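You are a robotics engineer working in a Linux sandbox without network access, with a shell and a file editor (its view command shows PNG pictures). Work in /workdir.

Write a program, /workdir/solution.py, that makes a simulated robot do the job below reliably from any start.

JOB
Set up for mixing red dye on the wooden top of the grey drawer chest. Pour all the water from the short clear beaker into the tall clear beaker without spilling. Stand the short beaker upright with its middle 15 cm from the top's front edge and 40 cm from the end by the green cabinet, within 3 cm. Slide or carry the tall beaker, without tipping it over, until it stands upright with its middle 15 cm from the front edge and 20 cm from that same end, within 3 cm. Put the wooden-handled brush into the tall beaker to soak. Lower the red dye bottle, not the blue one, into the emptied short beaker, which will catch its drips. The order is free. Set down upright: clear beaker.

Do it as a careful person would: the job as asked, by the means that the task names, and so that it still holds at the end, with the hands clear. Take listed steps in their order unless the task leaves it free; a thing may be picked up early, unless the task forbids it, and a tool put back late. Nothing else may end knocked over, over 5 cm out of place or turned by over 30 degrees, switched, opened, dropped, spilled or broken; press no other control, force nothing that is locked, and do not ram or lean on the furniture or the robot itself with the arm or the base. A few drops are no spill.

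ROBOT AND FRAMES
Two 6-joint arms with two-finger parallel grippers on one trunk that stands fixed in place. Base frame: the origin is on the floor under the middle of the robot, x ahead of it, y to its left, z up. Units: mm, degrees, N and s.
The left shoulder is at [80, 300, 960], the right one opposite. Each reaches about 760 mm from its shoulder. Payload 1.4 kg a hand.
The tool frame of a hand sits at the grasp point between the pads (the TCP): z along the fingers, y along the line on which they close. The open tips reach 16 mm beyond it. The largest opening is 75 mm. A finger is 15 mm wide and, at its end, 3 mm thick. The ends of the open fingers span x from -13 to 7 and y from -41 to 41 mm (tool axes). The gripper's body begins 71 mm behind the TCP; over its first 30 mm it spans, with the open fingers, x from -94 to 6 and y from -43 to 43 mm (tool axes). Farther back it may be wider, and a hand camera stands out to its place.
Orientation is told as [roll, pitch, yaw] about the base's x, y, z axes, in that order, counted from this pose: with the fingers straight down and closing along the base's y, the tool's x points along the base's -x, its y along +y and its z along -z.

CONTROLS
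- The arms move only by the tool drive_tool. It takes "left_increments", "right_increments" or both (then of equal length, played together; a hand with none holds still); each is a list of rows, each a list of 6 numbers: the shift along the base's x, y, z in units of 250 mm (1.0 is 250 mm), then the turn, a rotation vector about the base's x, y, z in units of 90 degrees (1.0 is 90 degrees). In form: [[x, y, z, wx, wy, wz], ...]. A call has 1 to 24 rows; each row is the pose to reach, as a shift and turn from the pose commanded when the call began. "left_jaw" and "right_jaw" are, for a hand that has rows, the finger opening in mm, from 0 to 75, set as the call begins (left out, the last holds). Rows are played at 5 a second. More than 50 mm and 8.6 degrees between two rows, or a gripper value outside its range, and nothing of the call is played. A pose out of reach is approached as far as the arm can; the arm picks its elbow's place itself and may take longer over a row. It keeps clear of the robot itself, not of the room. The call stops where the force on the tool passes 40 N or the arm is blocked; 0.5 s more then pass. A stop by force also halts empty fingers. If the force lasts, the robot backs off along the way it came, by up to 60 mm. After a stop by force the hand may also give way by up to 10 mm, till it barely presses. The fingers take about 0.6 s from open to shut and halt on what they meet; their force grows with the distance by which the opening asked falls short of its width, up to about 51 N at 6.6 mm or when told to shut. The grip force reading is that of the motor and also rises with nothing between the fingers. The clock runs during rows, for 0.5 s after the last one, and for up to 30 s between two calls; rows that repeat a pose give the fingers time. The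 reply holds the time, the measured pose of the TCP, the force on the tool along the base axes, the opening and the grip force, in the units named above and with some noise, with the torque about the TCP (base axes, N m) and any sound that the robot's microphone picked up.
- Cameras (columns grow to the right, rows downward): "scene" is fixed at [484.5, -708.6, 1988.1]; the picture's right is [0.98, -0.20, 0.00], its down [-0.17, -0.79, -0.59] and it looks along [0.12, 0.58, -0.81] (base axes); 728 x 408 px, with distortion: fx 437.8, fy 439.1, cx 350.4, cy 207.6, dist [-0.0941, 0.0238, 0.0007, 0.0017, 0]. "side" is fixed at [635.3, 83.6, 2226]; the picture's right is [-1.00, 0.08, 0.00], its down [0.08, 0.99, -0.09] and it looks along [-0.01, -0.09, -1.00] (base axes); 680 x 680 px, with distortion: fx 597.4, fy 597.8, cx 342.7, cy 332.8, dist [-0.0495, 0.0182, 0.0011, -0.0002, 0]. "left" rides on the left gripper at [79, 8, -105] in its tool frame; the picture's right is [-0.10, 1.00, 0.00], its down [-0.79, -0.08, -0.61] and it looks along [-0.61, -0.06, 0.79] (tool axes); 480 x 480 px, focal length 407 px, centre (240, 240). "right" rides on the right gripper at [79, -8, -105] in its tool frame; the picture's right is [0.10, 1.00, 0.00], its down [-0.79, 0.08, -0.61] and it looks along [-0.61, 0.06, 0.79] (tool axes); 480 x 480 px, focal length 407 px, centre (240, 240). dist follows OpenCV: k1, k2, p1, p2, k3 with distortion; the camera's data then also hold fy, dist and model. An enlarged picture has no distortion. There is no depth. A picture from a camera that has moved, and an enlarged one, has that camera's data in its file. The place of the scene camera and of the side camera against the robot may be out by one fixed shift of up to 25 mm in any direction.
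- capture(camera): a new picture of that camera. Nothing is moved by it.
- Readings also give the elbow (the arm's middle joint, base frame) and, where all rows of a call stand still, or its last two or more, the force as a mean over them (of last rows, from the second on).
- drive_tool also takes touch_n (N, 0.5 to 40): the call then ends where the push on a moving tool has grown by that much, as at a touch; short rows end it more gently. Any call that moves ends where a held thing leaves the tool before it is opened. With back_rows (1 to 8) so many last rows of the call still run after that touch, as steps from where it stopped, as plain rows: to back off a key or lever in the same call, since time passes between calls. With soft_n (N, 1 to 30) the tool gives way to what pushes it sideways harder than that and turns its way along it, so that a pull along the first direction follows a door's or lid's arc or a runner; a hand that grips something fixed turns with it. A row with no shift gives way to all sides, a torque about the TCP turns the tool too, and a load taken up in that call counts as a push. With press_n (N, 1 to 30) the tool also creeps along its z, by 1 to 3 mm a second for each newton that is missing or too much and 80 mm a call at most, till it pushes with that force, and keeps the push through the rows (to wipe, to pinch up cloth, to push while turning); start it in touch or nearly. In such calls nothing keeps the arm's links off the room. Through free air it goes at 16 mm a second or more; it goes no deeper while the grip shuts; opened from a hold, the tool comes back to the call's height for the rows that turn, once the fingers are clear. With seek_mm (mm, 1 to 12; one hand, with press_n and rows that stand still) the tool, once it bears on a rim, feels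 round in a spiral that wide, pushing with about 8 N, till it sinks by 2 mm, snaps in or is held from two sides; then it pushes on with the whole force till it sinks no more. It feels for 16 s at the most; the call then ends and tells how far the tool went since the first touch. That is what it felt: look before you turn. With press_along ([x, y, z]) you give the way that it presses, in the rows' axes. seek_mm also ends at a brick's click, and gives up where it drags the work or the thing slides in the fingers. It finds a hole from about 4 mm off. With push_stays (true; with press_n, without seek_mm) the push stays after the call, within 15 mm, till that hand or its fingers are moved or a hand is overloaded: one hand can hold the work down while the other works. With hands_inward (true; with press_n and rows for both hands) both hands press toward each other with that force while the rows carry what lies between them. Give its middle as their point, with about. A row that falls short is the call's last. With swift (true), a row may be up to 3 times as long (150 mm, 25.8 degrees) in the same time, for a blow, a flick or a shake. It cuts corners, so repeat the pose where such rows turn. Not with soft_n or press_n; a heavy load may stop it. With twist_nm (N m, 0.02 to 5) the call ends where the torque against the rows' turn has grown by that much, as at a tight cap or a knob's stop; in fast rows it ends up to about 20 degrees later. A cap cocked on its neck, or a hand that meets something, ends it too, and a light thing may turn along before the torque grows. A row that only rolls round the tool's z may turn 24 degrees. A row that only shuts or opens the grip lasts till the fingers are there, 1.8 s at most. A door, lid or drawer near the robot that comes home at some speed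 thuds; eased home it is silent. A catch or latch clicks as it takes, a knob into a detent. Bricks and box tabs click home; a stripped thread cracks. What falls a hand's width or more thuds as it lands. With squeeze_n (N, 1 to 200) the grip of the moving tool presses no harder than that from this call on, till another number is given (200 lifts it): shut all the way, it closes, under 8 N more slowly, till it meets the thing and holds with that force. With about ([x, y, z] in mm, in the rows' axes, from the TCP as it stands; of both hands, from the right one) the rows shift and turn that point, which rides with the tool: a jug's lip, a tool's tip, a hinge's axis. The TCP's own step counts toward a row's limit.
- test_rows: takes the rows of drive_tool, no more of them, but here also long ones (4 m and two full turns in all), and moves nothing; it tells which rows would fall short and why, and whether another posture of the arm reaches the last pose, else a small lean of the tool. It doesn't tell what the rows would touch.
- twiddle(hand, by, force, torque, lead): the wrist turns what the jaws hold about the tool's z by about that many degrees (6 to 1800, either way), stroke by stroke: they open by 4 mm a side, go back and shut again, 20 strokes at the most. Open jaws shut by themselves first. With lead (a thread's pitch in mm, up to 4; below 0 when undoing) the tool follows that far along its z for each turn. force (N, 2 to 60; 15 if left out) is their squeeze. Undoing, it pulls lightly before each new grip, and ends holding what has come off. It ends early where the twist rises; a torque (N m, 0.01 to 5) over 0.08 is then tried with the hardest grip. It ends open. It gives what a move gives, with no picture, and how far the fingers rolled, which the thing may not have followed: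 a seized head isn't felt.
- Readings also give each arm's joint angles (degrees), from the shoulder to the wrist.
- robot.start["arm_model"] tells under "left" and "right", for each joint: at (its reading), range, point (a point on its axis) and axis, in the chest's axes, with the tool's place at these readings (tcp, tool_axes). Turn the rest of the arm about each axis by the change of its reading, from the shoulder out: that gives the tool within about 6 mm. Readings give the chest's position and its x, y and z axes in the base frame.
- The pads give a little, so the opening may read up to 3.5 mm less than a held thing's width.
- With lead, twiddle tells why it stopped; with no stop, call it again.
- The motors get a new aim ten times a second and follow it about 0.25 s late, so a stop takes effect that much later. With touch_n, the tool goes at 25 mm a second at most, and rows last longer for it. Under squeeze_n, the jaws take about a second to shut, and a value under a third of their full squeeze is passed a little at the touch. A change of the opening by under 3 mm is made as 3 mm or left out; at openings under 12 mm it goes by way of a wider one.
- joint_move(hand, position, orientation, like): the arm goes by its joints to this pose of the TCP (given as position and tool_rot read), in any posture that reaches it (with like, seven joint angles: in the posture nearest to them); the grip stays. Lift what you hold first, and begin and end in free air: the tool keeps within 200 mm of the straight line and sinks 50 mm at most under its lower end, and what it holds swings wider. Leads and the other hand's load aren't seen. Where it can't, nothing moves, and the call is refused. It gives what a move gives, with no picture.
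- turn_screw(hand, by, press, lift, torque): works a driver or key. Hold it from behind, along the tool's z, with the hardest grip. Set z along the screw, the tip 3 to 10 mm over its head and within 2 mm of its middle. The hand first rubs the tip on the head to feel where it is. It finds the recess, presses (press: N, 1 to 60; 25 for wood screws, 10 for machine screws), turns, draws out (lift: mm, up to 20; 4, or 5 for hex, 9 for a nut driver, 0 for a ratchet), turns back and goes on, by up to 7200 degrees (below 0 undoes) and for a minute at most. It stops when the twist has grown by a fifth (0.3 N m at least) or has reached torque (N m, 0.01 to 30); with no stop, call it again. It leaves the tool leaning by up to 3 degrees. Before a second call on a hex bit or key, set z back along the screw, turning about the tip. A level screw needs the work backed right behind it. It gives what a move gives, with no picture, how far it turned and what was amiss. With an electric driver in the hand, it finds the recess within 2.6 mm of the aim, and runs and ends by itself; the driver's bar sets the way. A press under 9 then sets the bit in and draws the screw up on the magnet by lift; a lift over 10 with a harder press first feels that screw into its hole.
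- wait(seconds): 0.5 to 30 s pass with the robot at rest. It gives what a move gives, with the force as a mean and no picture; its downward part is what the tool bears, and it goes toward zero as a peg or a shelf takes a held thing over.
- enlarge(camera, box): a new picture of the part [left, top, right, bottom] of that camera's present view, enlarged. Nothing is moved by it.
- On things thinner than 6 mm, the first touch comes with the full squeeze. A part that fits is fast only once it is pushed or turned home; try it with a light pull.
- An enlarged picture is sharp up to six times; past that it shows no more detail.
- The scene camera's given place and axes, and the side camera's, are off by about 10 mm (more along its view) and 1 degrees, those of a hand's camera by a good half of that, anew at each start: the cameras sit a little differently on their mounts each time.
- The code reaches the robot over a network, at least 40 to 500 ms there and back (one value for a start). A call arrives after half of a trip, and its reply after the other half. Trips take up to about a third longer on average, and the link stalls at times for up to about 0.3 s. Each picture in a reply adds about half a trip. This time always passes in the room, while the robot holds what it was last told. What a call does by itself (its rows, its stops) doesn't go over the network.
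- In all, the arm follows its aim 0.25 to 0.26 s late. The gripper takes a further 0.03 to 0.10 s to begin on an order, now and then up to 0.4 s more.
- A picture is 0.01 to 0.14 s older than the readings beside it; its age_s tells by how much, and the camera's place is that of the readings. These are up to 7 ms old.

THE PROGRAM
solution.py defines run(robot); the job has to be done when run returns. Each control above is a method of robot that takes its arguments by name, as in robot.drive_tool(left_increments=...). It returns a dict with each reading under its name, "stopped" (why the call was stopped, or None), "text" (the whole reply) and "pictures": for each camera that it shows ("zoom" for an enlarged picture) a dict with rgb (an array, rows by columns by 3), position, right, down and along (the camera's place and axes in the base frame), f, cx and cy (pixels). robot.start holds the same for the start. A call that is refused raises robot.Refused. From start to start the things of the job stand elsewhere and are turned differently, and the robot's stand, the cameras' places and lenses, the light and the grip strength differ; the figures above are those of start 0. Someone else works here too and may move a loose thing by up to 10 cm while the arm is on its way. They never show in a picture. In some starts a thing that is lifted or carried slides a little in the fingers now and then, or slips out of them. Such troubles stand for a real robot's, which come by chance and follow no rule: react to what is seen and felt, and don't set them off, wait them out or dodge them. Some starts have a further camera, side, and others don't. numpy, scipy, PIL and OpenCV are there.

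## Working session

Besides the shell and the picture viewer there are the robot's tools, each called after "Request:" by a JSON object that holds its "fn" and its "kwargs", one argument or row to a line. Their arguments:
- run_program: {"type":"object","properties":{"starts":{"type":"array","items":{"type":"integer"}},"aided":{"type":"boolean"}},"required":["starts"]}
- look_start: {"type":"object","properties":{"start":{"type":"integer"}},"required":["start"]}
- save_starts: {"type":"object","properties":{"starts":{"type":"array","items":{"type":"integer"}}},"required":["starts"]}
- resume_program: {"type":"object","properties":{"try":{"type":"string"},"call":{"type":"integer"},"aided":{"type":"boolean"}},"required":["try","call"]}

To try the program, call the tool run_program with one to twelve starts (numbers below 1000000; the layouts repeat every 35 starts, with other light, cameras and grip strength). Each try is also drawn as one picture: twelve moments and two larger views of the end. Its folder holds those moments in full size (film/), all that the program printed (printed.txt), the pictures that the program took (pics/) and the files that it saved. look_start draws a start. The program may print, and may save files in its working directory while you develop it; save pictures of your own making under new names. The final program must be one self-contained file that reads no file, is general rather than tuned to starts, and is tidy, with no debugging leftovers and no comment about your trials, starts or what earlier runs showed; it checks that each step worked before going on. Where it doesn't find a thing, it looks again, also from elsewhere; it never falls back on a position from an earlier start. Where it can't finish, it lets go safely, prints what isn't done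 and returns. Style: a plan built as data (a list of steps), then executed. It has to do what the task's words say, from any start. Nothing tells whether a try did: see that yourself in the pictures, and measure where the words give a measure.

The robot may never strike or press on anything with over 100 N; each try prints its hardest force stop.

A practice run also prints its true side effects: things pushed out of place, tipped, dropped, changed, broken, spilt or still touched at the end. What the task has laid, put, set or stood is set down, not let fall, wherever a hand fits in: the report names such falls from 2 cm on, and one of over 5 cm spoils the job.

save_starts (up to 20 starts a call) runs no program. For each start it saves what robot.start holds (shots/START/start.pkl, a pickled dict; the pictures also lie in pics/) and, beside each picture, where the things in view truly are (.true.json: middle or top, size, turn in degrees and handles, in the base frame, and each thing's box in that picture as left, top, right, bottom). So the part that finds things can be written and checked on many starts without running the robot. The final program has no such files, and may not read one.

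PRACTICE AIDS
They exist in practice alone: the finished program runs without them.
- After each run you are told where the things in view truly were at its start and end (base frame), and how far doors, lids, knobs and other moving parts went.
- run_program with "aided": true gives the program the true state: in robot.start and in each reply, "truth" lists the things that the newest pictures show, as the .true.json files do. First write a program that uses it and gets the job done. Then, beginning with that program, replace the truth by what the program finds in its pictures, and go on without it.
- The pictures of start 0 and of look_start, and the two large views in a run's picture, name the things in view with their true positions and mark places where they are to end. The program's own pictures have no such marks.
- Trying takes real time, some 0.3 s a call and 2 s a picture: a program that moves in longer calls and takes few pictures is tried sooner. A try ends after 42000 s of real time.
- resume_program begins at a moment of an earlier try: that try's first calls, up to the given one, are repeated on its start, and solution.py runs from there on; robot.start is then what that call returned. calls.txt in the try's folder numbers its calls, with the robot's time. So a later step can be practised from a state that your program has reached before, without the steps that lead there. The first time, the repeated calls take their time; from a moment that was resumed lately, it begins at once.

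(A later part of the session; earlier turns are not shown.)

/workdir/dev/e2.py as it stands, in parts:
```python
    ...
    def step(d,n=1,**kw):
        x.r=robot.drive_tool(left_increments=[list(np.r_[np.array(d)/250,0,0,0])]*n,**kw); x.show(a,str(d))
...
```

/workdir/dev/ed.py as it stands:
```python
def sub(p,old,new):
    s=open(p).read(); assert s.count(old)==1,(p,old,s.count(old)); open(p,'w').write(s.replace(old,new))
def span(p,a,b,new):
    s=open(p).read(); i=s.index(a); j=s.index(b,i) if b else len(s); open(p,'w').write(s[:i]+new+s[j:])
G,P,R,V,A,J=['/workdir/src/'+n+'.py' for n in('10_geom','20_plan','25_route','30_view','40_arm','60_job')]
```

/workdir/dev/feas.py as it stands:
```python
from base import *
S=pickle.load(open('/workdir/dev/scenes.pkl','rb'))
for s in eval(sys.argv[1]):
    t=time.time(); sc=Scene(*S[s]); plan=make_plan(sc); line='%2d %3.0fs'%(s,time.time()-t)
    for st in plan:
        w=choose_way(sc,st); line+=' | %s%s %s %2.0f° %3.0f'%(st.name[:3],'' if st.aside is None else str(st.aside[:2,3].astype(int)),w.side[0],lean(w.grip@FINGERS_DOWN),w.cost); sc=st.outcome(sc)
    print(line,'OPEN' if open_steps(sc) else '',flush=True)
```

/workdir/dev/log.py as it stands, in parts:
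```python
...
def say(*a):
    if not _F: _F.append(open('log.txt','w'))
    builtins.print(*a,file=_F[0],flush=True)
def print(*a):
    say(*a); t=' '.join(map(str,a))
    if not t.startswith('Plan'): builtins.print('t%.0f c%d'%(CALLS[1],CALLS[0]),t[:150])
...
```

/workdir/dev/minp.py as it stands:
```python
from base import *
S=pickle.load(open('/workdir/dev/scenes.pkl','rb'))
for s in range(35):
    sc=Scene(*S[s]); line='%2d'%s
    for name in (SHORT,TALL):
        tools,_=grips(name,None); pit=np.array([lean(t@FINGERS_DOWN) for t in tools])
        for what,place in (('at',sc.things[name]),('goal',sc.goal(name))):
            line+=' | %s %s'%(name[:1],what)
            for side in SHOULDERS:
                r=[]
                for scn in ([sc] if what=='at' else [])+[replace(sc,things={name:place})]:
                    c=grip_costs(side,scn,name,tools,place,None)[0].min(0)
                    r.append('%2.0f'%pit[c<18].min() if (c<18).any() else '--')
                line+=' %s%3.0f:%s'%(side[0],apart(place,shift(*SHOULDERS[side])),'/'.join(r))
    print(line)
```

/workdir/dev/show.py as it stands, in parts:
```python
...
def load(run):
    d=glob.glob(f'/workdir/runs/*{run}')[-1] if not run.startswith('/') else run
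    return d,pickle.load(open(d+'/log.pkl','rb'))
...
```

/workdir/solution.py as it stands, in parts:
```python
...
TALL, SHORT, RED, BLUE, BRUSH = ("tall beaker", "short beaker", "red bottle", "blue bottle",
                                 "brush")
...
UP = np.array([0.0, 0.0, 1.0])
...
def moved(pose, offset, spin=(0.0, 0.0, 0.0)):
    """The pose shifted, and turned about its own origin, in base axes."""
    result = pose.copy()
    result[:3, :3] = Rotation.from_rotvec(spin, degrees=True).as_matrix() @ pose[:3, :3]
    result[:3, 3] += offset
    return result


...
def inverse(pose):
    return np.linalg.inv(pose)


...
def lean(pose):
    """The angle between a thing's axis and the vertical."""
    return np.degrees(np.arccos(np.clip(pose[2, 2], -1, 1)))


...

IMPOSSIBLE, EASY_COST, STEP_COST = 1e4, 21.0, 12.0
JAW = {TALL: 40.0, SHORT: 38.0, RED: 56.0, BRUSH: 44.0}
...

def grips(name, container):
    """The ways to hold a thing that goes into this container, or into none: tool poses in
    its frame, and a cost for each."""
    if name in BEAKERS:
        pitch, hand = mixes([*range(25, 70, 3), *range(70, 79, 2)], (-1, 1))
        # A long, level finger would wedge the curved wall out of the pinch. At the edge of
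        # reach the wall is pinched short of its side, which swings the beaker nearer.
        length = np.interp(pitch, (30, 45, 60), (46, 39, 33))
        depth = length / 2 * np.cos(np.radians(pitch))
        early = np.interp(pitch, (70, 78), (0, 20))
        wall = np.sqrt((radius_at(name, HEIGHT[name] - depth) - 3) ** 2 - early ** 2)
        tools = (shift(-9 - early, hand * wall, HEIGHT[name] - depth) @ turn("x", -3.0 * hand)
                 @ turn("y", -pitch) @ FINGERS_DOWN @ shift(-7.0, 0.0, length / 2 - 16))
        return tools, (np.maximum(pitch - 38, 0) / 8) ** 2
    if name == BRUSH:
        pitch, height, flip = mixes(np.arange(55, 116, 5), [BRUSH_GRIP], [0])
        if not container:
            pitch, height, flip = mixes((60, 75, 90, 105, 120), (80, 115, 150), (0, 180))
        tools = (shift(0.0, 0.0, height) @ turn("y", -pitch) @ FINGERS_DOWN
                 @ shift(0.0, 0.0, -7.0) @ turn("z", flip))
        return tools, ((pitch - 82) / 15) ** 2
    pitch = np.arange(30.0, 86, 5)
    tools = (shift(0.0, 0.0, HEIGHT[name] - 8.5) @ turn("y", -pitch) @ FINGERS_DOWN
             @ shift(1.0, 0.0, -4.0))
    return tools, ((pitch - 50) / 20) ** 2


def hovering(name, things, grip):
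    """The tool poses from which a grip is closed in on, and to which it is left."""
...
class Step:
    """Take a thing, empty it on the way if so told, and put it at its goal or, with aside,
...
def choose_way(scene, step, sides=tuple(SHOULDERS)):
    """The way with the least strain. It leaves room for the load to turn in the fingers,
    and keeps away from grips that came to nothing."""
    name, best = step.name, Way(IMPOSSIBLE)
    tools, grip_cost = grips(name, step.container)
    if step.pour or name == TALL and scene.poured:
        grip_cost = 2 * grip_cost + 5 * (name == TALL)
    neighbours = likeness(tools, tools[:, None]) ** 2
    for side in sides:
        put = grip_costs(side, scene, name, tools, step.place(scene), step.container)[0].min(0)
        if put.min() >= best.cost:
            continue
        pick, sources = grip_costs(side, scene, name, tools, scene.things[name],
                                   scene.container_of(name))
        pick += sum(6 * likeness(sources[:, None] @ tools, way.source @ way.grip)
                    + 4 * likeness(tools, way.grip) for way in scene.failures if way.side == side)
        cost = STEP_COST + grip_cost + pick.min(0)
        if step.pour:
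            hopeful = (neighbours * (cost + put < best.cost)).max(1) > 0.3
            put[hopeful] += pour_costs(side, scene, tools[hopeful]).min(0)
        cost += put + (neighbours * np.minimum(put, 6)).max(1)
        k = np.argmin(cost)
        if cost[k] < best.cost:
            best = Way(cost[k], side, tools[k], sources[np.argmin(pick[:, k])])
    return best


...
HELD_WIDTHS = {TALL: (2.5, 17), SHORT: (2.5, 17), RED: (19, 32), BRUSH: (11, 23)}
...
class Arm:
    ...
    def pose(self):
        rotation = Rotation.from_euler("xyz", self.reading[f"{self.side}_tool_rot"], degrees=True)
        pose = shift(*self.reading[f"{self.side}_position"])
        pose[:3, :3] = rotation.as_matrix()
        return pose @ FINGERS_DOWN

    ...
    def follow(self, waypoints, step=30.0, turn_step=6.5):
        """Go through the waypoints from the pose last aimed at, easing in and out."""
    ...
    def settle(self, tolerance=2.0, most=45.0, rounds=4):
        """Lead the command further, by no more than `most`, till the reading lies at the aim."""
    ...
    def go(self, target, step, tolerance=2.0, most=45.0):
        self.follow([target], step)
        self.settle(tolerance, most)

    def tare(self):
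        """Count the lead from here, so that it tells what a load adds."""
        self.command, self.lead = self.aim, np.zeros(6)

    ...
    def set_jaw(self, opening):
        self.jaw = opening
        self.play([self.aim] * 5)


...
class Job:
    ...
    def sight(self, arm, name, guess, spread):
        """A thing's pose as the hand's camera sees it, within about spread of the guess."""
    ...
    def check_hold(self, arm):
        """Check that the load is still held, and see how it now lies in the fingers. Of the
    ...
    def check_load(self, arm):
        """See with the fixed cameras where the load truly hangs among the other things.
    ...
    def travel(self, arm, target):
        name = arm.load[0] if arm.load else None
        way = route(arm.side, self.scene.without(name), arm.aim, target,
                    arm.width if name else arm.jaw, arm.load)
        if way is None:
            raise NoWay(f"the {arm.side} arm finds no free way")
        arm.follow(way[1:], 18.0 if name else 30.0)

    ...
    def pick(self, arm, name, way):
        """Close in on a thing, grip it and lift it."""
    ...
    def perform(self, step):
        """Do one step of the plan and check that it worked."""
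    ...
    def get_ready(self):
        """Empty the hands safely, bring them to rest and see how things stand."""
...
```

```bash
cd /workdir/runs; ls 015_start5 016_start29; for d in 011_* 012_* 014_* 015_* 016_start5 016_start9 016_start27; do echo "== $d"; head -12 $d/printed.txt | cut -c1-200; done
```

```text
015_start5:
calls.txt
film
film.png
log.pkl
log.txt
pics
printed.txt
solution.py

016_start29:
calls.txt
film
film.png
log.pkl
log.txt
pics
printed.txt
solution.py
== 011_start0
t39 c26 Setback: the left arm stopped short: stopped in row 7 (left hand): the held thing left the tool; the commanded pose is now the measured one
t55 c35 Setback: the tall beaker is no longer where it stood
t289 c174 Setback: the left arm stopped short: out of reach
t317 c194 Setback: not found: short beaker
t336 c205 Setback: the left arm stopped short: out of reach
t361 c218 Setback: the left arm stopped short: out of reach
t392 c235 Setback: the short beaker is no longer where it stood
t426 c251 Setback: the short beaker is no longer where it stood
t459 c267 Setback: the short beaker is no longer where it stood
t492 c283 Setback: the short beaker is no longer where it stood
t525 c299 Setback: the short beaker is no longer where it stood
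t558 c315 Setback: the short beaker is no longer where it stood
== 011_start1
t23 c15 Setback: the tall beaker is no longer where it stood
t354 c218 Not done: 
t354 c218 END {'tall ': [202.0, 148.0], 'short': [407.0, 164.0], 'red b': [407.0, 170.0], 'blue ': [43.0, 431.0], 'brush': [202.0, 152.0]} [218, 354.4]
== 011_start12
t29 c19 Setback: the hand's camera does not see the tall beaker where it stood
t221 c139 Setback: the brush is no longer where it stood
t387 c246 Setback: not found: short beaker
t420 c267 Setback: the short beaker is no longer where it stood
t454 c286 Setback: not found: short beaker
t489 c307 Setback: the short beaker is no longer where it stood
t527 c329 Setback: the short beaker is no longer where it stood
t561 c348 Setback: not found: short beaker
t591 c366 Setback: not found: short beaker
t626 c387 Setback: the short beaker is no longer where it stood
t661 c406 Setback: not found: short beaker
t696 c427 Setback: the short beaker is no longer where it stood
== 011_start21
t352 c178 Not done: 
t352 c178 END {'tall ': [197.0, 158.0], 'short': [387.0, 149.0], 'red b': [388.0, 151.0], 'blue ': [31.0, 429.0], 'brush': [199.0, 149.0]} [178, 352.4]
== 011_start5
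t37 c19 Setback: the hand's camera does not see the brush where it stood
t126 c65 Setback: the right arm stopped short: out of reach
t158 c87 Setback: the fingers missed the tall beaker
t201 c110 Setback: the fingers missed the tall beaker
t230 c125 Setback: the right arm stopped short: out of reach
t261 c145 Setback: not found: brush
t292 c163 Setback: not found: brush
t324 c181 Setback: not found: brush
t356 c199 Setback: not found: brush
t375 c210 Setback: the left arm stopped short: out of reach
t413 c230 Setback: not found: brush
t454 c252 Setback: the hand's camera does not see the brush where it stood
== 011_start8
t307 c181 Setback: the left arm stopped short: stopped in row 8 (left hand): the held thing left the tool; the commanded pose is now the measured one
t458 c266 Not done: 
t458 c266 END {'tall ': [199.0, 162.0], 'short': [401.0, 151.0], 'red b': [398.0, 151.0], 'blue ': [29.0, 432.0], 'brush': [198.0, 149.0]} [266, 458.0]
== 012_start0
[306.0, 299.2, 1033.2]
0.8 [307.1, 299.3, 1013.1] [-0.3, 0.1, -0.3] None []
1.7 [305.5, 299.6, 1031.1] [-0.3, 0.0, -0.2] None []
2.5 [306.3, 299.0, 1033.8] [-0.3, -0.3, -0.3] None ['left hand out of reach, approached as far as the arm can: row 1 (row 1: joint 4 at its end (1 is at the shoulder); short by 43.0 mm and 0.0 degrees
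3.4 [308.1, 299.4, 989.1] [-0.3, 0.0, -0.3] None []
4.3 [305.8, 299.0, 1005.5] [-0.3, 0.3, -0.3] None []
== 014_start0
["left hand would fall short: row 1 (row 1: the arm would meet the robot's body; short by 25.0 mm and 5.0 degrees; no clear posture reaches the last pose from here; it does with the tool turned by [-1
== 015_start27
t268 c145 Setback: the hand's camera does not see the brush where it stood
t415 c221 Setback: the left arm finds no free way
t435 c230 Setback: the left arm finds no free way
t457 c239 Setback: the left arm finds no free way
t478 c248 Setback: the left arm finds no free way
t501 c257 Setback: the left arm finds no free way
t523 c266 Setback: the left arm finds no free way
t546 c275 Setback: the left arm finds no free way
t568 c284 Setback: the left arm finds no free way
t590 c293 Setback: the left arm finds no free way
t611 c302 Setback: the left arm finds no free way
t633 c311 Setback: the left arm finds no free way
== 015_start29
t191 c110 Setback: the tall beaker did not end at its place
t356 c212 Setback: no way to put the red bottle into the short beaker with this grip
t401 c241 Setback: stopped in row 8 (left hand): the held thing left the tool; the commanded pose is now the measured one
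t432 c261 Setback: stopped in row 8 (left hand): the held thing left the tool; the commanded pose is now the measured one
t460 c281 Setback: no way to put the red bottle into the short beaker with this grip
t508 c315 Setback: no way to put the red bottle into the short beaker with this grip
t558 c350 Setback: no way to put the red bottle into the short beaker with this grip
t708 c445 Setback: the brush did not end at its place
t708 c447 Not done: stand the tall beaker at its place; put the brush into the tall beaker
t708 c447 END {'tall ': [182.0, 165.0], 'short': [407.0, 139.0], 'red b': [411.0, 140.0], 'blue ': [165.0, 431.0], 'brush': [270.0, 82.0]} [447, 708.4]
== 015_start5
t124 c65 Setback: stopped in row 6 (right hand): the held thing left the tool; the commanded pose is now the measured one
t409 c223 Setback: no way to put the brush into the tall beaker with this grip
t468 c257 Setback: no way to put the brush into the tall beaker with this grip
t588 c319 Setback: the left arm finds no free way
t610 c328 Setback: the left arm finds no free way
t632 c337 Setback: the left arm finds no free way
t654 c346 Setback: the left arm finds no free way
t676 c355 Setback: the left arm finds no free way
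t697 c364 Setback: the left arm finds no free way
t719 c373 Setback: the left arm finds no free way
t741 c382 Setback: the left arm finds no free way
t763 c391 Setback: the left arm finds no free way
== 015_start9
t55 c30 Setback: the left arm finds no free way
t104 c54 Setback: no way to stand the tall beaker at its place
t117 c59 Not done: stand the tall beaker at its place; pour the water and stand the short beaker at its place; put the red bottle into the short beaker; put th
t117 c59 END {'short': [418.0, 265.0], 'tall ': [681.0, 286.0], 'red b': [281.0, 410.0], 'blue ': [195.0, 430.0], 'brush': [692.0, 51.0]} [59, 117.0]
== 016_start5
t104 c57 Setback: the tall beaker is no longer where it stood
t145 c73 Setback: the fingers missed the tall beaker
t534 c288 All is done.
t534 c288 END {'tall ': [192.0, 149.0], 'short': [404.0, 150.0], 'red b': [406.0, 152.0], 'blue ': [54.0, 431.0], 'brush': [192.0, 149.0]} [288, 534.2]
== 016_start9
t61 c33 Setback: the left arm finds no free way
t137 c67 Setback: the fingers missed the tall beaker
t507 c272 All is done.
t507 c272 END {'short': [405.0, 157.0], 'tall ': [200.0, 160.0], 'red b': [405.0, 162.0], 'blue ': [194.0, 430.0], 'brush': [200.0, 160.0]} [272, 506.6]
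== 016_start27
t378 c227 All is done.
t378 c227 END {'tall ': [197.0, 150.0], 'short': [394.0, 158.0], 'red b': [397.0, 159.0], 'blue ': [163.0, 432.0], 'brush': [197.0, 150.0]} [227, 378.0]
```

```bash
cd /workdir/runs; grep -v "^      \|handle" 016_start9/log.txt | sed -n 1,110p | cut -c1-190
```

```text
    0 tie_to_fingers fingers m 0.91/2.00 [-2.3, 3.0, 2.5, 0.2, 0.0, -0.2]
   !! [5, 7.6] None ['right hand out of reach, approached as far as the arm can: row 7 (row 7: joint 4 at its end (1 is at the shoulder); short by 5.0 mm and 0.0 degrees)']
   !! [6, 8.6] None ['right hand out of reach, approached as far as the arm can: row 1 (row 1: joint 4 at its end (1 is at the shoulder); short by 11.0 mm and 0.0 degrees)']
    1 tie_to_fingers fingers m 0.86/2.00 [0.1, 8.1, 3.8, 0.1, 0.2, -0.2]
    2 find_top top m 0.81/0.84 [86.7, 423.8, 22.2, -1.1, -0.7, 45.9]
    3 find_top top m 0.81/0.84 [0.1, 0.1, -0.5, 0.0, -0.1, -0.0]
    4 find_top top m 0.78/1.00 [80.9, 441.0, 15.5, -0.2, -0.1, 46.9]
    5 find_top top m 0.77/1.00 [0.4, -0.2, 0.0, -0.0, 0.1, 0.0]
Plan: set the brush aside; stand the tall beaker at its place; pour the water and stand the short beaker at its place; put the red bottle into the short beaker; put the brush into the tall b
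== set the brush aside: left pitch 90 cost 18
    16 sight brush m 0.77/0.87 [-4.7, -1.5, -10.0, -1.0, 0.1, -0.1]
  realign [-4.7 -1.5]
== set the brush aside: left pitch 105 cost 17
  settle left t44 c19 [537, 283, 966] err [1, 0, 1, 0, 0, 0] lead [1, 3, -2, 0, 0, 0] w 44.0
    17 sight brush m 0.62/0.98 [0.6, -0.2, 5.8, -0.5, -0.1, 2.3]
  settle left t52 c25 [541, 288, 941] err [0, -1, 11, 0, 0, 0] lead [1, 4, -14, -1, 2, 1] w 44.1
  set_jaw left t54 c26 [538, 290, 939] err [-3, 1, 9, 0, 1, 0] lead [0, 0, 0, 0, 0, 0] w 17.1
  settle left t61 c31 [541, 289, 968] err [-1, 0, 3, 0, 0, 0] lead [0, -6, 14, 1, -2, -1] w 17.1
  hold: lean 91.6 w 17.1 tcp in thing [ -6.8   0.  113.2] err [-1, 0, 3, 0, 0, 0]
    18 find_load brush m 0.58/1.09 [1.3, 0.9, -5.1, -0.2, 3.5, -0.2]
  realign [-1.3 -0.9]
  load: lean 91.9 sag 5.2
Setback: the left arm finds no free way
  settle left t82 c39 [408, 646, 973] err [0, -1, -1, 0, 0, 0] lead [-2, -3, 12, 1, -1, -1] w 17.1
  hold: lean 90.2 w 17.1 tcp in thing [ -6.8   0.  113.2] err [0, -1, -1, 0, 0, 0]
    27 find_load brush m 0.64/0.96 [-1.1, -1.1, -6.5, -0.9, 2.7, -1.6]
  realign [0.7 0.9]
  load: lean 90.0 sag 6.4
  settle left t86 c42 [409, 648, 972] err [0, -1, 0, 0, 0, 0] lead [-2, -3, 12, 1, -1, -1] w 17.1
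  sink 31->1 left t95 c49 [410, 649, 942] err [1, 1, 10, 0, -1, 0] lead [-2, -3, 12, 1, -1, -1] w 17.1
  set_jaw left t97 c50 [418, 652, 944] err [9, 4, 11, 2, -3, 0] lead [-2, -3, 12, 1, -1, -1] w 43.9
  settle left t102 c53 [409, 640, 987] err [-1, -1, 4, 0, 0, 0] lead [-2, -5, 23, 2, -2, -1] w 44.1
Plan: stand the tall beaker at its place; pour the water and stand the short beaker at its place; put the red bottle into the short beaker; put the brush into the tall beaker
== stand the tall beaker at its place: left pitch 74 cost 33
    42 sight tall beaker m 0.71/0.46 [8.1, -2.2, -2.7, -1.9, -0.7, 0.0]
  realign [ 7.6 -0.6]
== stand the tall beaker at its place: left pitch 76 cost 35
  settle left t131 c63 [721, 350, 1092] err [-1, 0, 2, 0, 0, 0] lead [0, -7, 9, 0, 1, 2] w 40.1
    43 sight tall beaker m 0.67/0.25 [5.0, -5.0, 5.4, -0.4, 0.9, -0.0]
  settle left t135 c66 [736, 344, 1075] err [0, -1, 1, 0, 0, 0] lead [0, -5, 5, 1, 1, 2] w 40.1
  set_jaw left t137 c67 [737, 345, 1074] err [1, -1, 1, 0, 0, 0] lead [0, 0, 0, 0, 0, 0] w 2.1
Setback: the fingers missed the tall beaker
  set_jaw left t139 c68 [738, 344, 1075] err [1, -2, 1, 0, -1, 0] lead [0, 0, 0, 0, 0, 0] w 40.1
  settle left t143 c70 [729, 344, 1095] err [0, -1, -1, 0, 0, 0] lead [-5, 0, 21, 0, -1, 0] w 40.1
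Plan: stand the tall beaker at its place; pour the water and stand the short beaker at its place; put the red bottle into the short beaker; put the brush into the tall beaker
== stand the tall beaker at its place: left pitch 76 cost 35
    59 sight tall beaker m 0.72/0.51 [-3.7, 1.4, -4.1, -1.6, 0.9, 0.0]
  realign [-2.9  2.8]
== stand the tall beaker at its place: left pitch 74 cost 33
  settle left t174 c81 [717, 267, 1093] err [0, 2, 0, 0, 0, 0] lead [0, 0, 0, 0, 0, 0] w 40.1
    60 sight tall beaker m 0.64/0.24 [-2.2, -8.3, 0.3, -0.8, 0.3, -0.0]
  settle left t177 c83 [722, 256, 1071] err [0, 1, 0, 0, 0, 0] lead [0, 0, 0, 0, 0, 0] w 40.1
  set_jaw left t179 c84 [723, 256, 1072] err [1, 1, 2, 0, -1, 0] lead [0, 0, 0, 0, 0, 0] w 2.8
  settle left t183 c86 [723, 255, 1105] err [0, 0, 0, 0, 0, 0] lead [0, -1, 14, 0, -1, 0] w 2.8
    61 find_load tall beaker m 0.70/0.26 [-3.8, 5.4, 2.8, 3.0, 1.2, -0.4]
  hold: lean 2.8 w 2.8 tcp in thing [-14.  -46.5 150.7] err [0, 0, 0, 0, 0, 0]
    62 find_load tall beaker m 0.69/1.67 [-1.9, 13.1, -3.2, 1.5, -2.4, -0.2]
  realign [  5.1 -11.1]
  load: lean 2.2 sag 5.4
  settle left t197 c93 [347, 492, 1110] err [1, 0, 0, 0, 0, 0] lead [-2, 2, 15, 1, -2, 0] w 2.8
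    67 find_load tall beaker m 0.71/0.26 [1.5, -0.2, -0.8, -2.5, -0.0, 0.4]
  hold: lean 2.5 w 2.8 tcp in thing [-17.2 -47.7 149.5] err [1, 0, 0, 0, 0, 0]
    68 find_load tall beaker m 0.71/1.74 [-3.6, -14.7, -6.4, 1.9, -0.3, 0.8]
  realign [ 4.  17.2]
  load: lean 0.7 sag 7.7
  settle left t204 c98 [349, 506, 1106] err [1, 0, -2, 0, 0, 0] lead [-1, 3, 12, 1, -1, 0] w 2.8
  sink 31->-1 left t215 c106 [352, 508, 1075] err [4, 2, 10, 1, -2, 0] lead [-1, 3, 12, 1, -1, 0] w 2.8
  set_jaw left t217 c107 [352, 508, 1075] err [4, 2, 10, 1, -2, 0] lead [-1, 3, 12, 1, -1, 0] w 39.7
  settle left t220 c109 [345, 501, 1100] err [-1, -2, 2, 0, 0, 0] lead [-3, -1, 14, 0, -1, 0] w 39.7
== pour the water and stand the short beaker at its place: left pitch 43 cost 15
    83 sight short beaker m 0.79/0.72 [-10.8, -5.7, -2.5, -1.1, 0.7, 0.0]
  realign [-10.5  -5.2]
== pour the water and stand the short beaker at its place: left pitch 43 cost 16
  settle left t239 c118 [557, 444, 1049] err [0, 0, 0, 0, 0, 0] lead [-2, -1, 6, 0, 0, 0] w 39.7
    84 sight short beaker m 0.89/0.53 [4.0, -5.8, -0.6, 1.2, -1.0, -0.0]
  settle left t245 c122 [567, 440, 1003] err [0, 1, -1, 0, 0, 0] lead [-2, 0, 15, 0, -2, 0] w 39.7
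  set_jaw left t247 c123 [568, 439, 1004] err [1, 0, 0, 0, 0, 0] lead [0, 0, 0, 0, 0, 0] w 7.7
  settle left t251 c125 [568, 438, 1041] err [1, -1, 2, 0, 0, 0] lead [7, 2, 6, 0, -1, 0] w 7.6
    85 find_load short beaker m 0.66/0.57 [1.2, -0.5, 3.6, 1.3, 0.1, 1.5]
  hold: lean 1.1 w 7.6 tcp in thing [ -1.9 -34.5  84.5] err [1, -1, 2, 0, 0, 0]
    86 find_load short beaker m 0.66/1.53 [-3.5, 6.9, -2.2, 0.8, 0.5, 1.8]
  realign [ 3.2 -6.5]
  load: lean 1.9 sag 2.8
  settle left t260 c131 [464, 495, 1098] err [0, 1, -1, 0, 0, 0] lead [-2, 6, 7, 1, -1, 1] w 7.6
    91 find_load short beaker m 0.59/0.57 [1.0, 0.5, -0.7, -0.4, -0.4, 0.6]
  hold: lean 0.3 w 7.6 tcp in thing [ -2.8 -34.   84.9] err [0, 1, -1, 0, 0, 0]
    92 find_load short beaker m 0.63/1.60 [-0.2, -5.8, -4.1, -1.2, 0.3, 0.7]
  realign [0.1 5. ]
  load: lean 1.5 sag 4.0
  settle left t267 c136 [446, 504, 1134] err [0, 0, 0, -1, 0, 0] lead [1, 3, 10, 0, -3, 0] w 7.6
  settle left t269 c137 [423, 513, 1159] err [-1, 0, -3, -1, 1, 0] lead [1, 3, 10, 0, -3, 0] w 7.6
    97 find_load short beaker m 0.62/0.64 [1.6, 2.0, -4.2, -3.6, 1.2, -0.6]
  hold: lean 30.1 w 7.6 tcp in thing [ -7.7 -35.4  88.5] err [-1, 0, -3, -1, 1, 0]
    98 find_load short beaker m 0.53/1.38 [-4.7, -1.9, -0.1, 1.9, -1.5, 1.3]
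  realign [5.7 3.3]
  load: lean 30.6 sag 0.1
  settle left t277 c142 [406, 520, 1173] err [-1, 1, 0, 0, 0, 0] lead [2, 3, 15, 1, -4, -1] w 7.6
  settle left t280 c143 [391, 527, 1173] err [1, 2, -2, -1, 0, 0] lead [2, 3, 15, 1, -4, -1] w 7.5
    103 find_load short beaker m 0.59/0.57 [-5.0, -0.4, 1.8, 1.2, 0.5, 2.8]
  hold: lean 59.6 w 7.5 tcp in thing [ -3.9 -35.6  84.5] err [1, 2, -2, -1, 0, 0]
  settle left t285 c146 [377, 534, 1178] err [0, 0, 3, 0, 0, 0] lead [-2, -1, 8, 2, -2, -2] w 7.3
  settle left t289 c148 [356, 540, 1182] err [0, -1, 4, 0, -1, 0] lead [-1, 0, 1, 1, -1, -1] w 7.0
    104 find_load short beaker m 0.48/0.65 [2.5, 4.7, 0.6, 1.9, -0.1, 0.4]
  hold: lean 89.9 w 7.0 tcp in thing [ -8.9 -34.7  85.5] err [0, -1, 4, 0, -1, 0]
  settle left t294 c151 [334, 543, 1182] err [-1, -1, -1, 0, 0, 0] lead [-2, 1, -5, 1, -1, -1] w 7.0
    105 find_load short beaker m 0.60/0.57 [-2.6, -5.7, 0.0, -1.6, -0.6, -0.8]
  hold: lean 105.3 w 7.0 tcp in thing [ -2.9 -35.3  84.4] err [-1, -1, -1, 0, 0, 0]
  settle left t312 c158 [475, 376, 1043] err [-2, 0, 0, 0, -1, 0] lead [2, 0, -2, 0, 0, -1] w 7.0
    106 find_load short beaker m 0.74/0.59 [-2.9, -0.9, 0.4, 0.6, 0.1, 1.2]
  hold: lean 1.0 w 7.0 tcp in thing [  0.2 -34.8  84.3] err [-2, 0, 0, 0, -1, 0]
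```

```bash
cd /workdir/dev; cp -r ../src ../src_016; python3 - <<'E'
from ed import *
sub(P,"IMPOSSIBLE, EASY_COST, STEP_COST = 1e4, 21.0, 12.0","IMPOSSIBLE, EASY_COST, STEP_COST = 1e4, 18.0, 12.0")
sub(P,'''def grips(name, container):
    """The ways to hold a thing that goes into this container, or into none: tool poses in
    its frame, and a cost for each."""''','''def grips(name, container, filled):
    """The ways to hold a thing, filled with water or not, that goes into this container or
    into none: tool poses in its frame, and a cost for each."""''')
sub(P,'''        return tools, (np.maximum(pitch - 38, 0) / 8) ** 2
''','''        shallow = np.maximum(pitch - (53 if filled else 61), 0) / 2
        return tools, (1 + filled) * (np.maximum(pitch - 38, 0) / 8) ** 2 + shallow ** 2
''')
sub(P,'''    tools, grip_cost = grips(name, step.container)
    if step.pour or name == TALL and scene.poured:
        grip_cost = 2 * grip_cost + 5 * (name == TALL)
''','''    filled = name == (TALL if scene.poured else SHORT)
    tools, grip_cost = grips(name, step.container, filled)
''')
sub(P,"cost = STEP_COST + grip_cost + pick.min(0)","cost = STEP_COST + 5 * (filled and not step.pour) + grip_cost + pick.min(0)")
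sub(P,"pitch = np.arange(30.0, 86, 5)","pitch = np.arange(30.0, 96, 5)")
E
sed -i 's/grips(name,None)/grips(name,None,False)/' minp.py
cat > exp_depth.py <<'E'

def _pick(self, arm, name, way):
    self.travel(arm, hovering(name, way.source, way.grip))
    arm.settle()
    source = self.sight(arm, name, way.source, 4)
    arm.way_out = hovering(name, source, way.grip)
    arm.follow([arm.way_out, source @ way.grip], 8.0)
    arm.settle(most=12.0)
    for d in range(5):
        arm.set_jaw(0.0)
        arm.load=(name,inverse(way.grip)); HELD_WIDTHS[name]=(-1,40)
        self.check_hold(arm)
        r=self.robot.capture(camera='scene')
        t=[t for t in r['truth'] if t['name']=='measuring beaker']
        print('depth',4*d,'w',arm.width,arm.pose[:3,3].round(1),inverse(arm.load[1])[:3,3].round(1),t and t[0]['centre'])
        say(t)
        if d<4:
            arm.set_jaw(24.0); arm.go(moved(arm.aim,-4*UP),8.0,1.5,12.0)
    arm.tare(); arm.way_out=None
    arm.go(moved(arm.aim, UP * 30), 8.0, 4.0)
    self.check_load(arm)
    print('lifted w',arm.width,lean(arm.pose@arm.load[1]))
Job.pick=_pick
def _run(robot):
    job=Job(robot); job.get_ready(); job.perform(Step(TALL))
E
cat ../src/[0-9]*.py log.py exp_depth.py > ../solution.py; export OMP_NUM_THREADS=1 OPENBLAS_NUM_THREADS=1; (python3 feas.py "range(0,35)" > /tmp/feas.txt &) 
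```

```text
(no output)
```

Request:
{"fn": "run_program", "kwargs": {
  "starts": [20,31,12],
  "aided": true
}}

```text
start 20: the program ran to its end; ended at 93 s after 73 calls; force stops 0; side effects: none; picture: runs/017_start20/film.png
truly, at the start (base frame, mm): rinse beaker middle [607.0, 241.0, 970.0], turned 178.0 degrees; measuring beaker middle [706.0, 36.0, 995.0], turned 140.0 degrees; pattern chest top top [847.0, 163.0, 920.0], turned -51.0 degrees; cement brush middle [434.0, 220.0, 928.0], turned -71.0 degrees; dye bottle middle [612.0, 443.0, 985.0], turned -54.0 degrees; dye bottle middle [626.0, 549.0, 985.0], turned 129.0 degrees
truly, at the end (base frame, mm): rinse beaker middle [607.0, 241.0, 970.0], turned 178.0 degrees; measuring beaker middle [639.0, 40.0, 995.0], turned 178.0 degrees; pattern chest top top [847.0, 163.0, 920.0], turned -51.0 degrees; cement brush middle [434.0, 220.0, 928.0], turned -71.0 degrees; dye bottle middle [612.0, 443.0, 985.0], turned -54.0 degrees; pattern chest size thirty-five drawer middle [762.0, 95.0, 799.0], slid to 0.0 (shut 0.0, open 437.0); counter pattern middle [885.0, -190.0, 921.0], turned -51.0 degrees
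truly, parts that move: pattern chest size thirty-five drawer slides from 0 (shut) to 437 (open) mm: 0 at the start, 0 to 0 on the way, 0 at the end; pattern chest size thirty-six drawer slides from 0 (shut) to 437 (open) mm: 0 at the start, 0 to 0 on the way, 0 at the end
t40 c28 depth 0 w 5.0 [ 676.3   11.3 1060.1] [-12.6 -46.3 147.3] [708.0, 48.0, 998.0]
t50 c37 depth 4 w 5.0 [ 672.4   10.9 1057.3] [-14.1 -45.6 147.3] [704.0, 46.0, 999.0]
t60 c46 depth 8 w 5.3 [ 675.9   10.2 1057.3] [-14.3 -45.4 147.1] [706.0, 45.0, 998.0]
t70 c55 depth 12 w 5.3 [ 677.    10.5 1056.5] [-13.4 -46.  146.7] [706.0, 45.0, 998.0]
t80 c64 depth 16 w 5.3 [ 678.8   10.3 1056.2] [-12.1 -47.  146.1] [707.0, 45.0, 998.0]
t87 c72 lifted w 5.0 3.5751363538511964
Traceback (most recent call last):
  File "solution.py", line 1590, in run
    try: _run(_Proxy(robot))
         ~~~~^^^^^^^^^^^^^^^
  File "solution.py", line 1619, in _run
    job=Job(robot); job.get_ready(); job.perform(Step(TALL))
                                     ~~~~~~~~~~~^^^^^^^^^^^^
  File "solution.py", line 1470, in perform
    self.put(arm, step)
    ~~~~~~~~^^^^^^^^^^^
  File "solution.py", line 1441, in put
    self.travel(arm, over(clear + 12))
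    ~~~~~~~~~~~^^^^^^^^^^^^^^^^^^^^^^^
  File "solution.py", line 1362, in travel
    arm.follow(way[1:], 18.0 if name else 30.0)
    ~~~~~~~~~~^^^^^^^^^^^^^^^^^^^^^^^^^^^^^^^^^
  File "solution.py", line 1145, in follow
    self.play(chosen)
    ~~~~~~~~~^^^^^^^^
  File "solution.py", line 1126, in play
    raise Setback(self.reading["stopped"])
<run_path>.Setback: stopped in row 7 (left hand): the held thing left the tool; the commanded pose is now the measured one
t92 c73 END {'short': [319.0, 182.0], 'tall ': [542.0, 131.0], 'red b': [171.0, 309.0], 'blue ': [91.0, 386.0], 'brush': [315.0, 3.0]} [73, 92.5]

start 31: the program ran to its end; ended at 29 s after 15 calls; force stops 0; side effects: none; picture: runs/017_start31/film.png
truly, at the start (base frame, mm): rinse beaker middle [610.0, 267.0, 970.0], turned -164.0 degrees; measuring beaker middle [672.0, 49.0, 995.0], turned -10.0 degrees; pattern chest top top [672.0, -20.0, 920.0], turned -84.0 degrees; cement brush middle [366.0, 144.0, 928.0], turned 79.0 degrees; dye bottle middle [586.0, 431.0, 985.0], turned -66.0 degrees; counter pattern middle [548.0, -275.0, 921.0], turned -84.0 degrees; pattern chest size thirty-five drawer middle [565.0, -30.0, 799.0], slid to 0.0 (shut 0.0, open 437.0); pattern chest size thirty-six drawer middle [565.0, -30.0, 692.0], slid to 0.0 (shut 0.0, open 437.0)
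truly, at the end (base frame, mm): rinse beaker middle [610.0, 267.0, 970.0], turned -164.0 degrees; measuring beaker middle [692.0, -24.0, 995.0], turned -11.0 degrees; pattern chest top top [672.0, -20.0, 920.0], turned -84.0 degrees; cement brush middle [366.0, 144.0, 928.0], turned 79.0 degrees; dye bottle middle [586.0, 431.0, 985.0], turned -66.0 degrees; counter pattern middle [548.0, -275.0, 921.0], turned -84.0 degrees; pattern chest size thirty-five drawer middle [565.0, -30.0, 799.0], slid to 0.0 (shut 0.0, open 437.0); dye bottle middle [734.0, 486.0, 985.0], turned 96.0 degrees; pattern chest size thirty-six drawer middle [565.0, -30.0, 692.0], slid to 0.0 (shut 0.0, open 437.0)
truly, parts that move: pattern chest size thirty-five drawer slides from 0 (shut) to 437 (open) mm: 0 at the start, 0 to 0 on the way, 0 at the end; pattern chest size thirty-six drawer slides from 0 (shut) to 437 (open) mm: 0 at the start, 0 to 0 on the way, 0 at the end
Traceback (most recent call last):
  File "solution.py", line 1590, in run
    try: _run(_Proxy(robot))
         ~~~~^^^^^^^^^^^^^^^
  File "solution.py", line 1619, in _run
    job=Job(robot); job.get_ready(); job.perform(Step(TALL))
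                                     ~~~~~~~~~~~^^^^^^^^^^^^
  File "solution.py", line 1466, in perform
    way = self.look_closer(arm, step, way)
  File "solution.py", line 1375, in look_closer
    self.confirm(self.views_of_top())
    ~~~~~~~~~~~~^^^^^^^^^^^^^^^^^^^^^
  File "solution.py", line 1296, in confirm
    raise Setback(f"the {name} is no longer where it stood")
<run_path>.Setback: the tall beaker is no longer where it stood
t27 c15 END {'short': [237.0, 290.0], 'tall ': [463.0, 329.0], 'red b': [73.0, 280.0], 'blue ': [32.0, 434.0], 'brush': [247.0, 59.0]} [15, 27.4]

start 12: the program ran to its end; ended at 82 s after 64 calls; force stops 0; side effects: measuring beaker is still touched; picture: runs/017_start12/film.png
truly, at the start (base frame, mm): rinse beaker middle [680.0, 199.0, 970.0], turned 21.0 degrees; measuring beaker middle [669.0, -29.0, 995.0], turned -82.0 degrees; pattern chest top top [715.0, -44.0, 920.0], turned -91.0 degrees; cement brush middle [423.0, 279.0, 928.0], turned 77.0 degrees; dye bottle middle [666.0, 418.0, 985.0], turned -86.0 degrees; counter pattern middle [565.0, -310.0, 921.0], turned -91.0 degrees; vamp pattern middle [657.0, 144.0, 780.0], turned -98.0 degrees; pattern chest size thirty-five drawer middle [608.0, -43.0, 799.0], slid to 0.0 (shut 0.0, open 437.0); pattern chest size thirty-six drawer middle [608.0, -43.0, 692.0], slid to 0.0 (shut 0.0, open 437.0)
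truly, at the end (base frame, mm): rinse beaker middle [680.0, 199.0, 970.0], turned 21.0 degrees; measuring beaker middle [656.0, -28.0, 997.0], turned -94.0 degrees; pattern chest top top [715.0, -44.0, 920.0], turned -91.0 degrees; cement brush middle [423.0, 279.0, 928.0], turned 77.0 degrees; dye bottle middle [666.0, 418.0, 985.0], turned -86.0 degrees; pattern chest size thirty-five drawer middle [608.0, -43.0, 799.0], slid to 0.0 (shut 0.0, open 437.0); counter pattern middle [565.0, -310.0, 921.0], turned -91.0 degrees; felt piece middle [861.0, -243.0, 921.0], its own corners [[968.0, -339.0, 921.0], [959.0, -142.0, 921.0], [760.0, -151.0, 921.0], [770.0, -348.0, 921.0]], 100% lying open; pattern chest size thirty-six drawer middle [608.0, -43.0, 692.0], slid to 0.0 (shut 0.0, open 437.0); dye bottle middle [830.0, 427.0, 985.0], turned 89.0 degrees
truly, parts that move: pattern chest size thirty-five drawer slides from 0 (shut) to 437 (open) mm: 0 at the start, 0 to 0 on the way, 0 at the end; pattern chest size thirty-six drawer slides from 0 (shut) to 437 (open) mm: 0 at the start, 0 to 0 on the way, 0 at the end
t36 c23 depth 0 w 2.2 [ 674.4   20.6 1072.7] [-10.4  47.2 153.4] [667.0, -32.0, 996.0]
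t45 c32 depth 4 w 4.8 [ 673.7   19.9 1067.8] [ -6.9  47.1 147.1] [661.0, -33.0, 997.0]
t55 c41 depth 8 w 5.9 [ 674.    20.3 1065.6] [ -4.   46.  146.4] [661.0, -31.0, 997.0]
t65 c50 depth 12 w 5.5 [ 673.3   20.5 1065.4] [ -5.7  46.7 146.2] [660.0, -32.0, 997.0]
t75 c59 depth 16 w 6.2 [ 675.2   19.7 1063.6] [ -4.1  45.9 145.6] [661.0, -31.0, 997.0]
Traceback (most recent call last):
  File "solution.py", line 1590, in run
    try: _run(_Proxy(robot))
         ~~~~^^^^^^^^^^^^^^^
  File "solution.py", line 1619, in _run
    job=Job(robot); job.get_ready(); job.perform(Step(TALL))
                                     ~~~~~~~~~~~^^^^^^^^^^^^
  File "solution.py", line 1467, in perform
    self.pick(arm, step.name, way)
    ~~~~~~~~~^^^^^^^^^^^^^^^^^^^^^
  File "solution.py", line 1614, in _pick
    arm.go(moved(arm.aim, UP * 30), 8.0, 4.0)
    ~~~~~~^^^^^^^^^^^^^^^^^^^^^^^^^^^^^^^^^^^
  File "solution.py", line 1163, in go
    self.settle(tolerance, most)
    ~~~~~~~~~~~^^^^^^^^^^^^^^^^^
  File "solution.py", line 1578, in new
    r=old(s,*a,**k); tell(s,r,*a); return r
  File "solution.py", line 1159, in settle
    raise Setback(f"the {self.side} hand does not get to its aim")
<run_path>.Setback: the left hand does not get to its aim
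t82 c64 END {'tall ': [515.0, 273.0], 'short': [286.0, 283.0], 'blue ': [55.0, 431.0], 'red b': [67.0, 266.0], 'brush': [116.0, 45.0]} [64, 81.9]
```

```bash
cd /workdir/runs; grep -v "^      \|handle" 017_start20/log.txt | sed -n 6,60p | cut -c1-230; tail -3 017_start20/calls.txt | cut -c1-1500; cat /tmp/feas.txt
```

```text
    3 find_top top m 0.79/1.00 [0.1, 0.0, 0.3, -0.1, 0.1, 0.0]
    4 find_top top m 0.82/1.00 [251.0, 158.7, -2.3, -0.2, 0.1, 38.8]
    5 find_top top m 0.82/1.00 [-0.5, 0.6, 0.0, -0.2, -0.1, -0.0]
== stand the tall beaker at its place: left pitch 74 cost 78
    16 sight tall beaker m 0.68/0.51 [-4.2, -18.2, -17.0, -2.0, 3.8, 0.0]
  realign [ -1.  -16.4]
== stand the tall beaker at its place: left pitch 74 cost 82
  settle left t34 c22 [663, 12, 1076] err [1, 0, -7, 0, 1, 0] lead [0, 1, 0, 0, 0, 0] w 40.1
    17 sight tall beaker m 0.53/0.25 [8.2, 7.1, 0.8, 0.7, 0.5, 0.0]
  settle left t38 c25 [676, 12, 1061] err [1, 0, 1, 0, 0, 0] lead [1, -1, -7, 0, 0, 0] w 40.1
  set_jaw left t40 c26 [676, 11, 1060] err [1, -1, 1, 0, 0, 0] lead [1, -1, -7, 0, 0, 0] w 5.0
    18 find_load tall beaker m 0.67/0.28 [2.3, 5.1, 8.1, 1.8, -3.8, 0.8]
  hold: lean 0.3 w 5.0 tcp in thing [-12.6 -46.3 147.3] err [1, -1, 1, 0, 0, 0]
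depth 0 w 5.0 [ 676.3   11.3 1060.1] [-12.6 -46.3 147.3] [708.0, 48.0, 998.0]
[{'name': 'measuring beaker', 'centre': [708.0, 48.0, 998.0], 'size': [100.0, 98.0, 150.0], 'yaw': 153.0, 'tilt': 5, 'foot_top_z': [918.0, 1078.0]}]
  set_jaw left t43 c29 [676, 11, 1061] err [1, 0, 2, 0, 0, 0] lead [1, -1, -7, 0, 0, 0] w 24.0
  settle left t48 c34 [672, 10, 1056] err [-3, -1, 1, 0, 0, 0] lead [-6, 0, -15, 1, 3, 0] w 24.0
  set_jaw left t50 c35 [672, 11, 1057] err [-3, -1, 2, 0, 0, 0] lead [-6, 0, -15, 1, 3, 0] w 5.0
    19 find_load tall beaker m 0.69/0.30 [4.9, 5.7, 10.0, 3.5, -5.2, -0.3]
  hold: lean 2.4 w 5.0 tcp in thing [-14.1 -45.6 147.3] err [-3, -1, 2, 0, 0, 0]
depth 4 w 5.0 [ 672.4   10.9 1057.3] [-14.1 -45.6 147.3] [704.0, 46.0, 999.0]
[{'name': 'measuring beaker', 'centre': [704.0, 46.0, 999.0], 'size': [100.0, 98.0, 150.0], 'yaw': 153.0, 'tilt': 6, 'foot_top_z': [917.0, 1081.0]}]
  set_jaw left t53 c38 [673, 11, 1057] err [-3, -1, 2, 0, 0, 0] lead [-6, 0, -15, 1, 3, 0] w 24.0
  settle left t58 c43 [676, 10, 1057] err [0, -2, 6, 0, 0, 0] lead [-3, 3, -26, 2, 4, 1] w 24.0
  set_jaw left t60 c44 [676, 10, 1057] err [0, -2, 6, 0, 0, 0] lead [-3, 3, -26, 2, 4, 1] w 5.3
    20 find_load tall beaker m 0.66/0.29 [3.2, 6.6, 9.7, 4.5, -3.9, 1.6]
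  hold: lean 3.1 w 5.3 tcp in thing [-14.3 -45.4 147.1] err [0, -2, 6, 0, 0, 0]
depth 8 w 5.3 [ 675.9   10.2 1057.3] [-14.3 -45.4 147.1] [706.0, 45.0, 998.0]
[{'name': 'measuring beaker', 'centre': [706.0, 45.0, 998.0], 'size': [100.0, 98.0, 150.0], 'yaw': 155.0, 'tilt': 5, 'foot_top_z': [918.0, 1079.0]}]
  set_jaw left t62 c47 [679, 11, 1057] err [3, -1, 6, 0, -1, 0] lead [-3, 3, -26, 2, 4, 1] w 24.2
  settle left t68 c52 [676, 10, 1057] err [0, -2, 9, 0, -1, 0] lead [-4, 5, -38, 3, 7, 1] w 24.2
  set_jaw left t70 c53 [677, 10, 1056] err [1, -1, 9, 0, -1, 0] lead [-4, 5, -38, 3, 7, 1] w 5.3
    21 find_load tall beaker m 0.65/0.29 [1.7, 7.5, 9.4, 4.3, -2.9, -0.9]
  hold: lean 2.9 w 5.3 tcp in thing [-13.4 -46.  146.7] err [1, -1, 9, 0, -1, 0]
depth 12 w 5.3 [ 677.    10.5 1056.5] [-13.4 -46.  146.7] [706.0, 45.0, 998.0]
[{'name': 'measuring beaker', 'centre': [706.0, 45.0, 998.0], 'size': [100.0, 98.0, 150.0], 'yaw': 155.0, 'tilt': 5, 'foot_top_z': [918.0, 1079.0]}]
  set_jaw left t72 c56 [676, 10, 1057] err [1, -2, 10, 0, -1, 0] lead [-4, 5, -38, 3, 7, 1] w 24.2
  settle left t78 c61 [678, 10, 1056] err [3, -2, 13, 0, -1, 0] lead [-7, 7, -49, 3, 9, 1] w 24.2
  set_jaw left t80 c62 [679, 10, 1056] err [3, -2, 13, 0, -1, 0] lead [-7, 7, -49, 3, 9, 1] w 5.3
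    22 find_load tall beaker m 0.60/0.27 [-0.9, 8.0, 8.3, 3.4, -1.2, 1.4]
  hold: lean 2.8 w 5.3 tcp in thing [-12.1 -47.  146.1] err [3, -2, 13, 0, -1, 0]
depth 16 w 5.3 [ 678.8   10.3 1056.2] [-12.1 -47.  146.1] [707.0, 45.0, 998.0]
[{'name': 'measuring beaker', 'centre': [707.0, 45.0, 998.0], 'size': [100.0, 98.0, 150.0], 'yaw': 155.0, 'tilt': 4, 'foot_top_z': [918.0, 1077.0]}]
  settle left t87 c69 [673, 13, 1065] err [-3, 1, -8, 1, 2, 0] lead [6, -5, 39, -2, -7, -1] w 5.0
    23 find_load tall beaker m 0.64/0.27 [-0.2, -4.0, -1.8, -2.0, 1.0, 0.3]
  hold: lean 6.2 w 5.0 tcp in thing [-14.1 -46.6 146.1] err [-3, 1, -8, 1, 2, 0]
    24 find_load tall beaker m 0.54/1.68 [-1.0, 8.5, -5.5, -1.1, -2.6, 1.2]
  realign [  4.3 -10. ]
  load: lean 3.6 sag 6.5
lifted w 5.0 3.5751363538511964
   !! [73, 92.5] stopped in row 7 (left hand): the held thing left the tool; the commanded pose is now the measured one ['stopped in row 7 (left hand): the held thing left the tool; the commanded pose is now the measured one']
END {'short': [319.0, 182.0], 'tall ': [542.0, 131.0], 'red b': [171.0, 309.0], 'blue ': [91.0, 386.0], 'brush': [315.0, 3.0]} [73, 92.5]
71 87.6 s enlarge
72 87.8 s enlarge
73 92.5 s drive_tool
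 0   9s | tal[540  90] r 61°  20 | tal l 40°  12 | sho l 46°  17 | red l 60°  12 | bru l 90°  13 
 1   3s | tal[540  90] r 70°  53 | tal l 46°  13 | sho l 55°  23 | red l 65°  13 | bru l 85°  14 
 2   9s | tal[540  90] r 49°  14 | tal l 40°  12 | sho l 46°  16 | red l 50°  15 | bru l 85°  15 
 3  15s | bru[755  50] r 90°  12 | tal r 58°  19 | sho r 55°  32 | red l 75°  14 | bru r 85°  13 
 4   0s | tal l 61°  24 | sho l 46°  18 | red l 55°  13 | bru l 95°  14 
 5  13s | bru[519  50] r 120°  18 | tal r 64°  31 | sho l 55°  29 | red l 75°  14 | bru r 95°  16 
 6   0s | tal l 58°  20 | sho l 46°  20 | bru l 95°  14 | red l 70°  15 
 7  11s | tal[540 155] r 64°  25 | tal l 67°  39 | sho l 58°  32 | red l 70°  20 | bru l 110°  35 
 8  15s | tal[605  90] r 55°  17 | red[85 90] l 55°  12 | tal l 46°  13 | sho l 49°  19 | red l 60°  13 | bru l 100°  17 
 9   9s | bru[ 64 245] l 105°  17 | tal l 74°  75 | sho l 43°  16 | red l 60°  12 | bru l 95°  22 
10  19s | tal[540  90] r 46°  13 | sho l 52°  23 | red l 85°  20 | tal l 40°  18 | bru l 90°  15 
11  11s | tal[540  90] r 49°  14 | tal l 43°  12 | sho l 46°  16 | red l 80°  18 | bru l 90°  18 
12   6s | tal[540  90] r 67°  48 | tal l 46°  14 | sho l 55°  29 | red l 65°  13 | bru l 85°  12 
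13   8s | red[85 90] l 50°  12 | tal l 58°  18 | sho l 49°  18 | red l 60°  12 | bru l 95°  21 
14   0s | tal l 55°  17 | sho l 46°  18 | red l 60°  13 | bru l 80°  15 
15   0s | tal l 40°  12 | sho l 46°  16 | bru l 80°  12 | red l 75°  14 
16  22s | red[85 90] l 50°  12 | tal l 64°  25 | sho l 46°  16 | red l 60°  13 | bru l 95°  19 
17  12s | bru[755  50] l 75°  13 | tal l 67°  38 | sho l 49°  18 | red l 55°  12 | bru l 75°  14 
18  15s | tal[670  90] r 55°  17 | tal l 67°  40 | sho l 55°  24 | red l 65°  13 | bru r 105°  20 
19   6s | bru[755  50] r 90°  13 | tal r 49°  16 | sho r 55°  26 | red r 70°  13 | bru r 90°  13 
20   1s | tal l 74°  77 | sho l 49°  20 | red l 75°  14 | bru l 75°  18 
21   0s | tal r 61°  20 | sho r 46°  18 | red r 70°  13 | bru r 90°  13 
22   7s | sho r 55°  29 | red l 75°  15 | tal r 52°  29 | bru r 90°  22 
23  16s | tal[670  90] r 46°  13 | red[85 90] l 55°  12 | tal l 64°  25 | sho l 49°  19 | red l 65°  13 | bru l 95°  19 
24   9s | tal[540  90] r 46°  14 | tal l 46°  13 | sho l 49°  17 | red l 65°  13 | bru l 85°  14 
25  17s | tal[540  90] r 52°  15 | sho r 49°  17 | tal r 52°  27 | red l 70°  13 | bru l 70°  21 
26  11s | tal[670  90] r 55°  18 | tal l 46°  13 | sho l 55°  23 | red l 60°  12 | bru l 110°  31 
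27  13s | tal[605  90] r 43°  12 | sho r 46°  17 | red l 70°  13 | tal l 64°  86 | bru l 75°  13 
28   8s | tal[670  90] r 43°  13 | tal l 61°  20 | sho l 46°  16 | red l 60°  12 | bru r 105°  22 
29  18s | tal[800 155] r 61°  20 | bru[755  50] r 105°  14 | sho r 49°  21 | red l 75°  14 | tal r 61°  58 | bru r 95°  15 
30  15s | tal[540  90] r 46°  14 | red[85 90] l 50°  12 | tal l 46°  13 | sho l 49°  18 | red l 60°  13 | bru l 100°  18 
31   7s | tal l 67°  40 | sho l 49°  18 | red l 60°  13 | bru l 85°  13 
32   5s | tal l 61°  22 | sho l 49°  19 | red l 80°  20 | bru l 100°  17 
33   6s | tal[540  90] r 43°  13 | sho l 52°  23 | red l 60°  13 | tal l 43°  18 | bru l 80°  12 
34   6s | tal[540  90] r 61°  20 | tal l 46°  13 | sho l 46°  18 | red l 60°  13 | bru l 85°  20 
```

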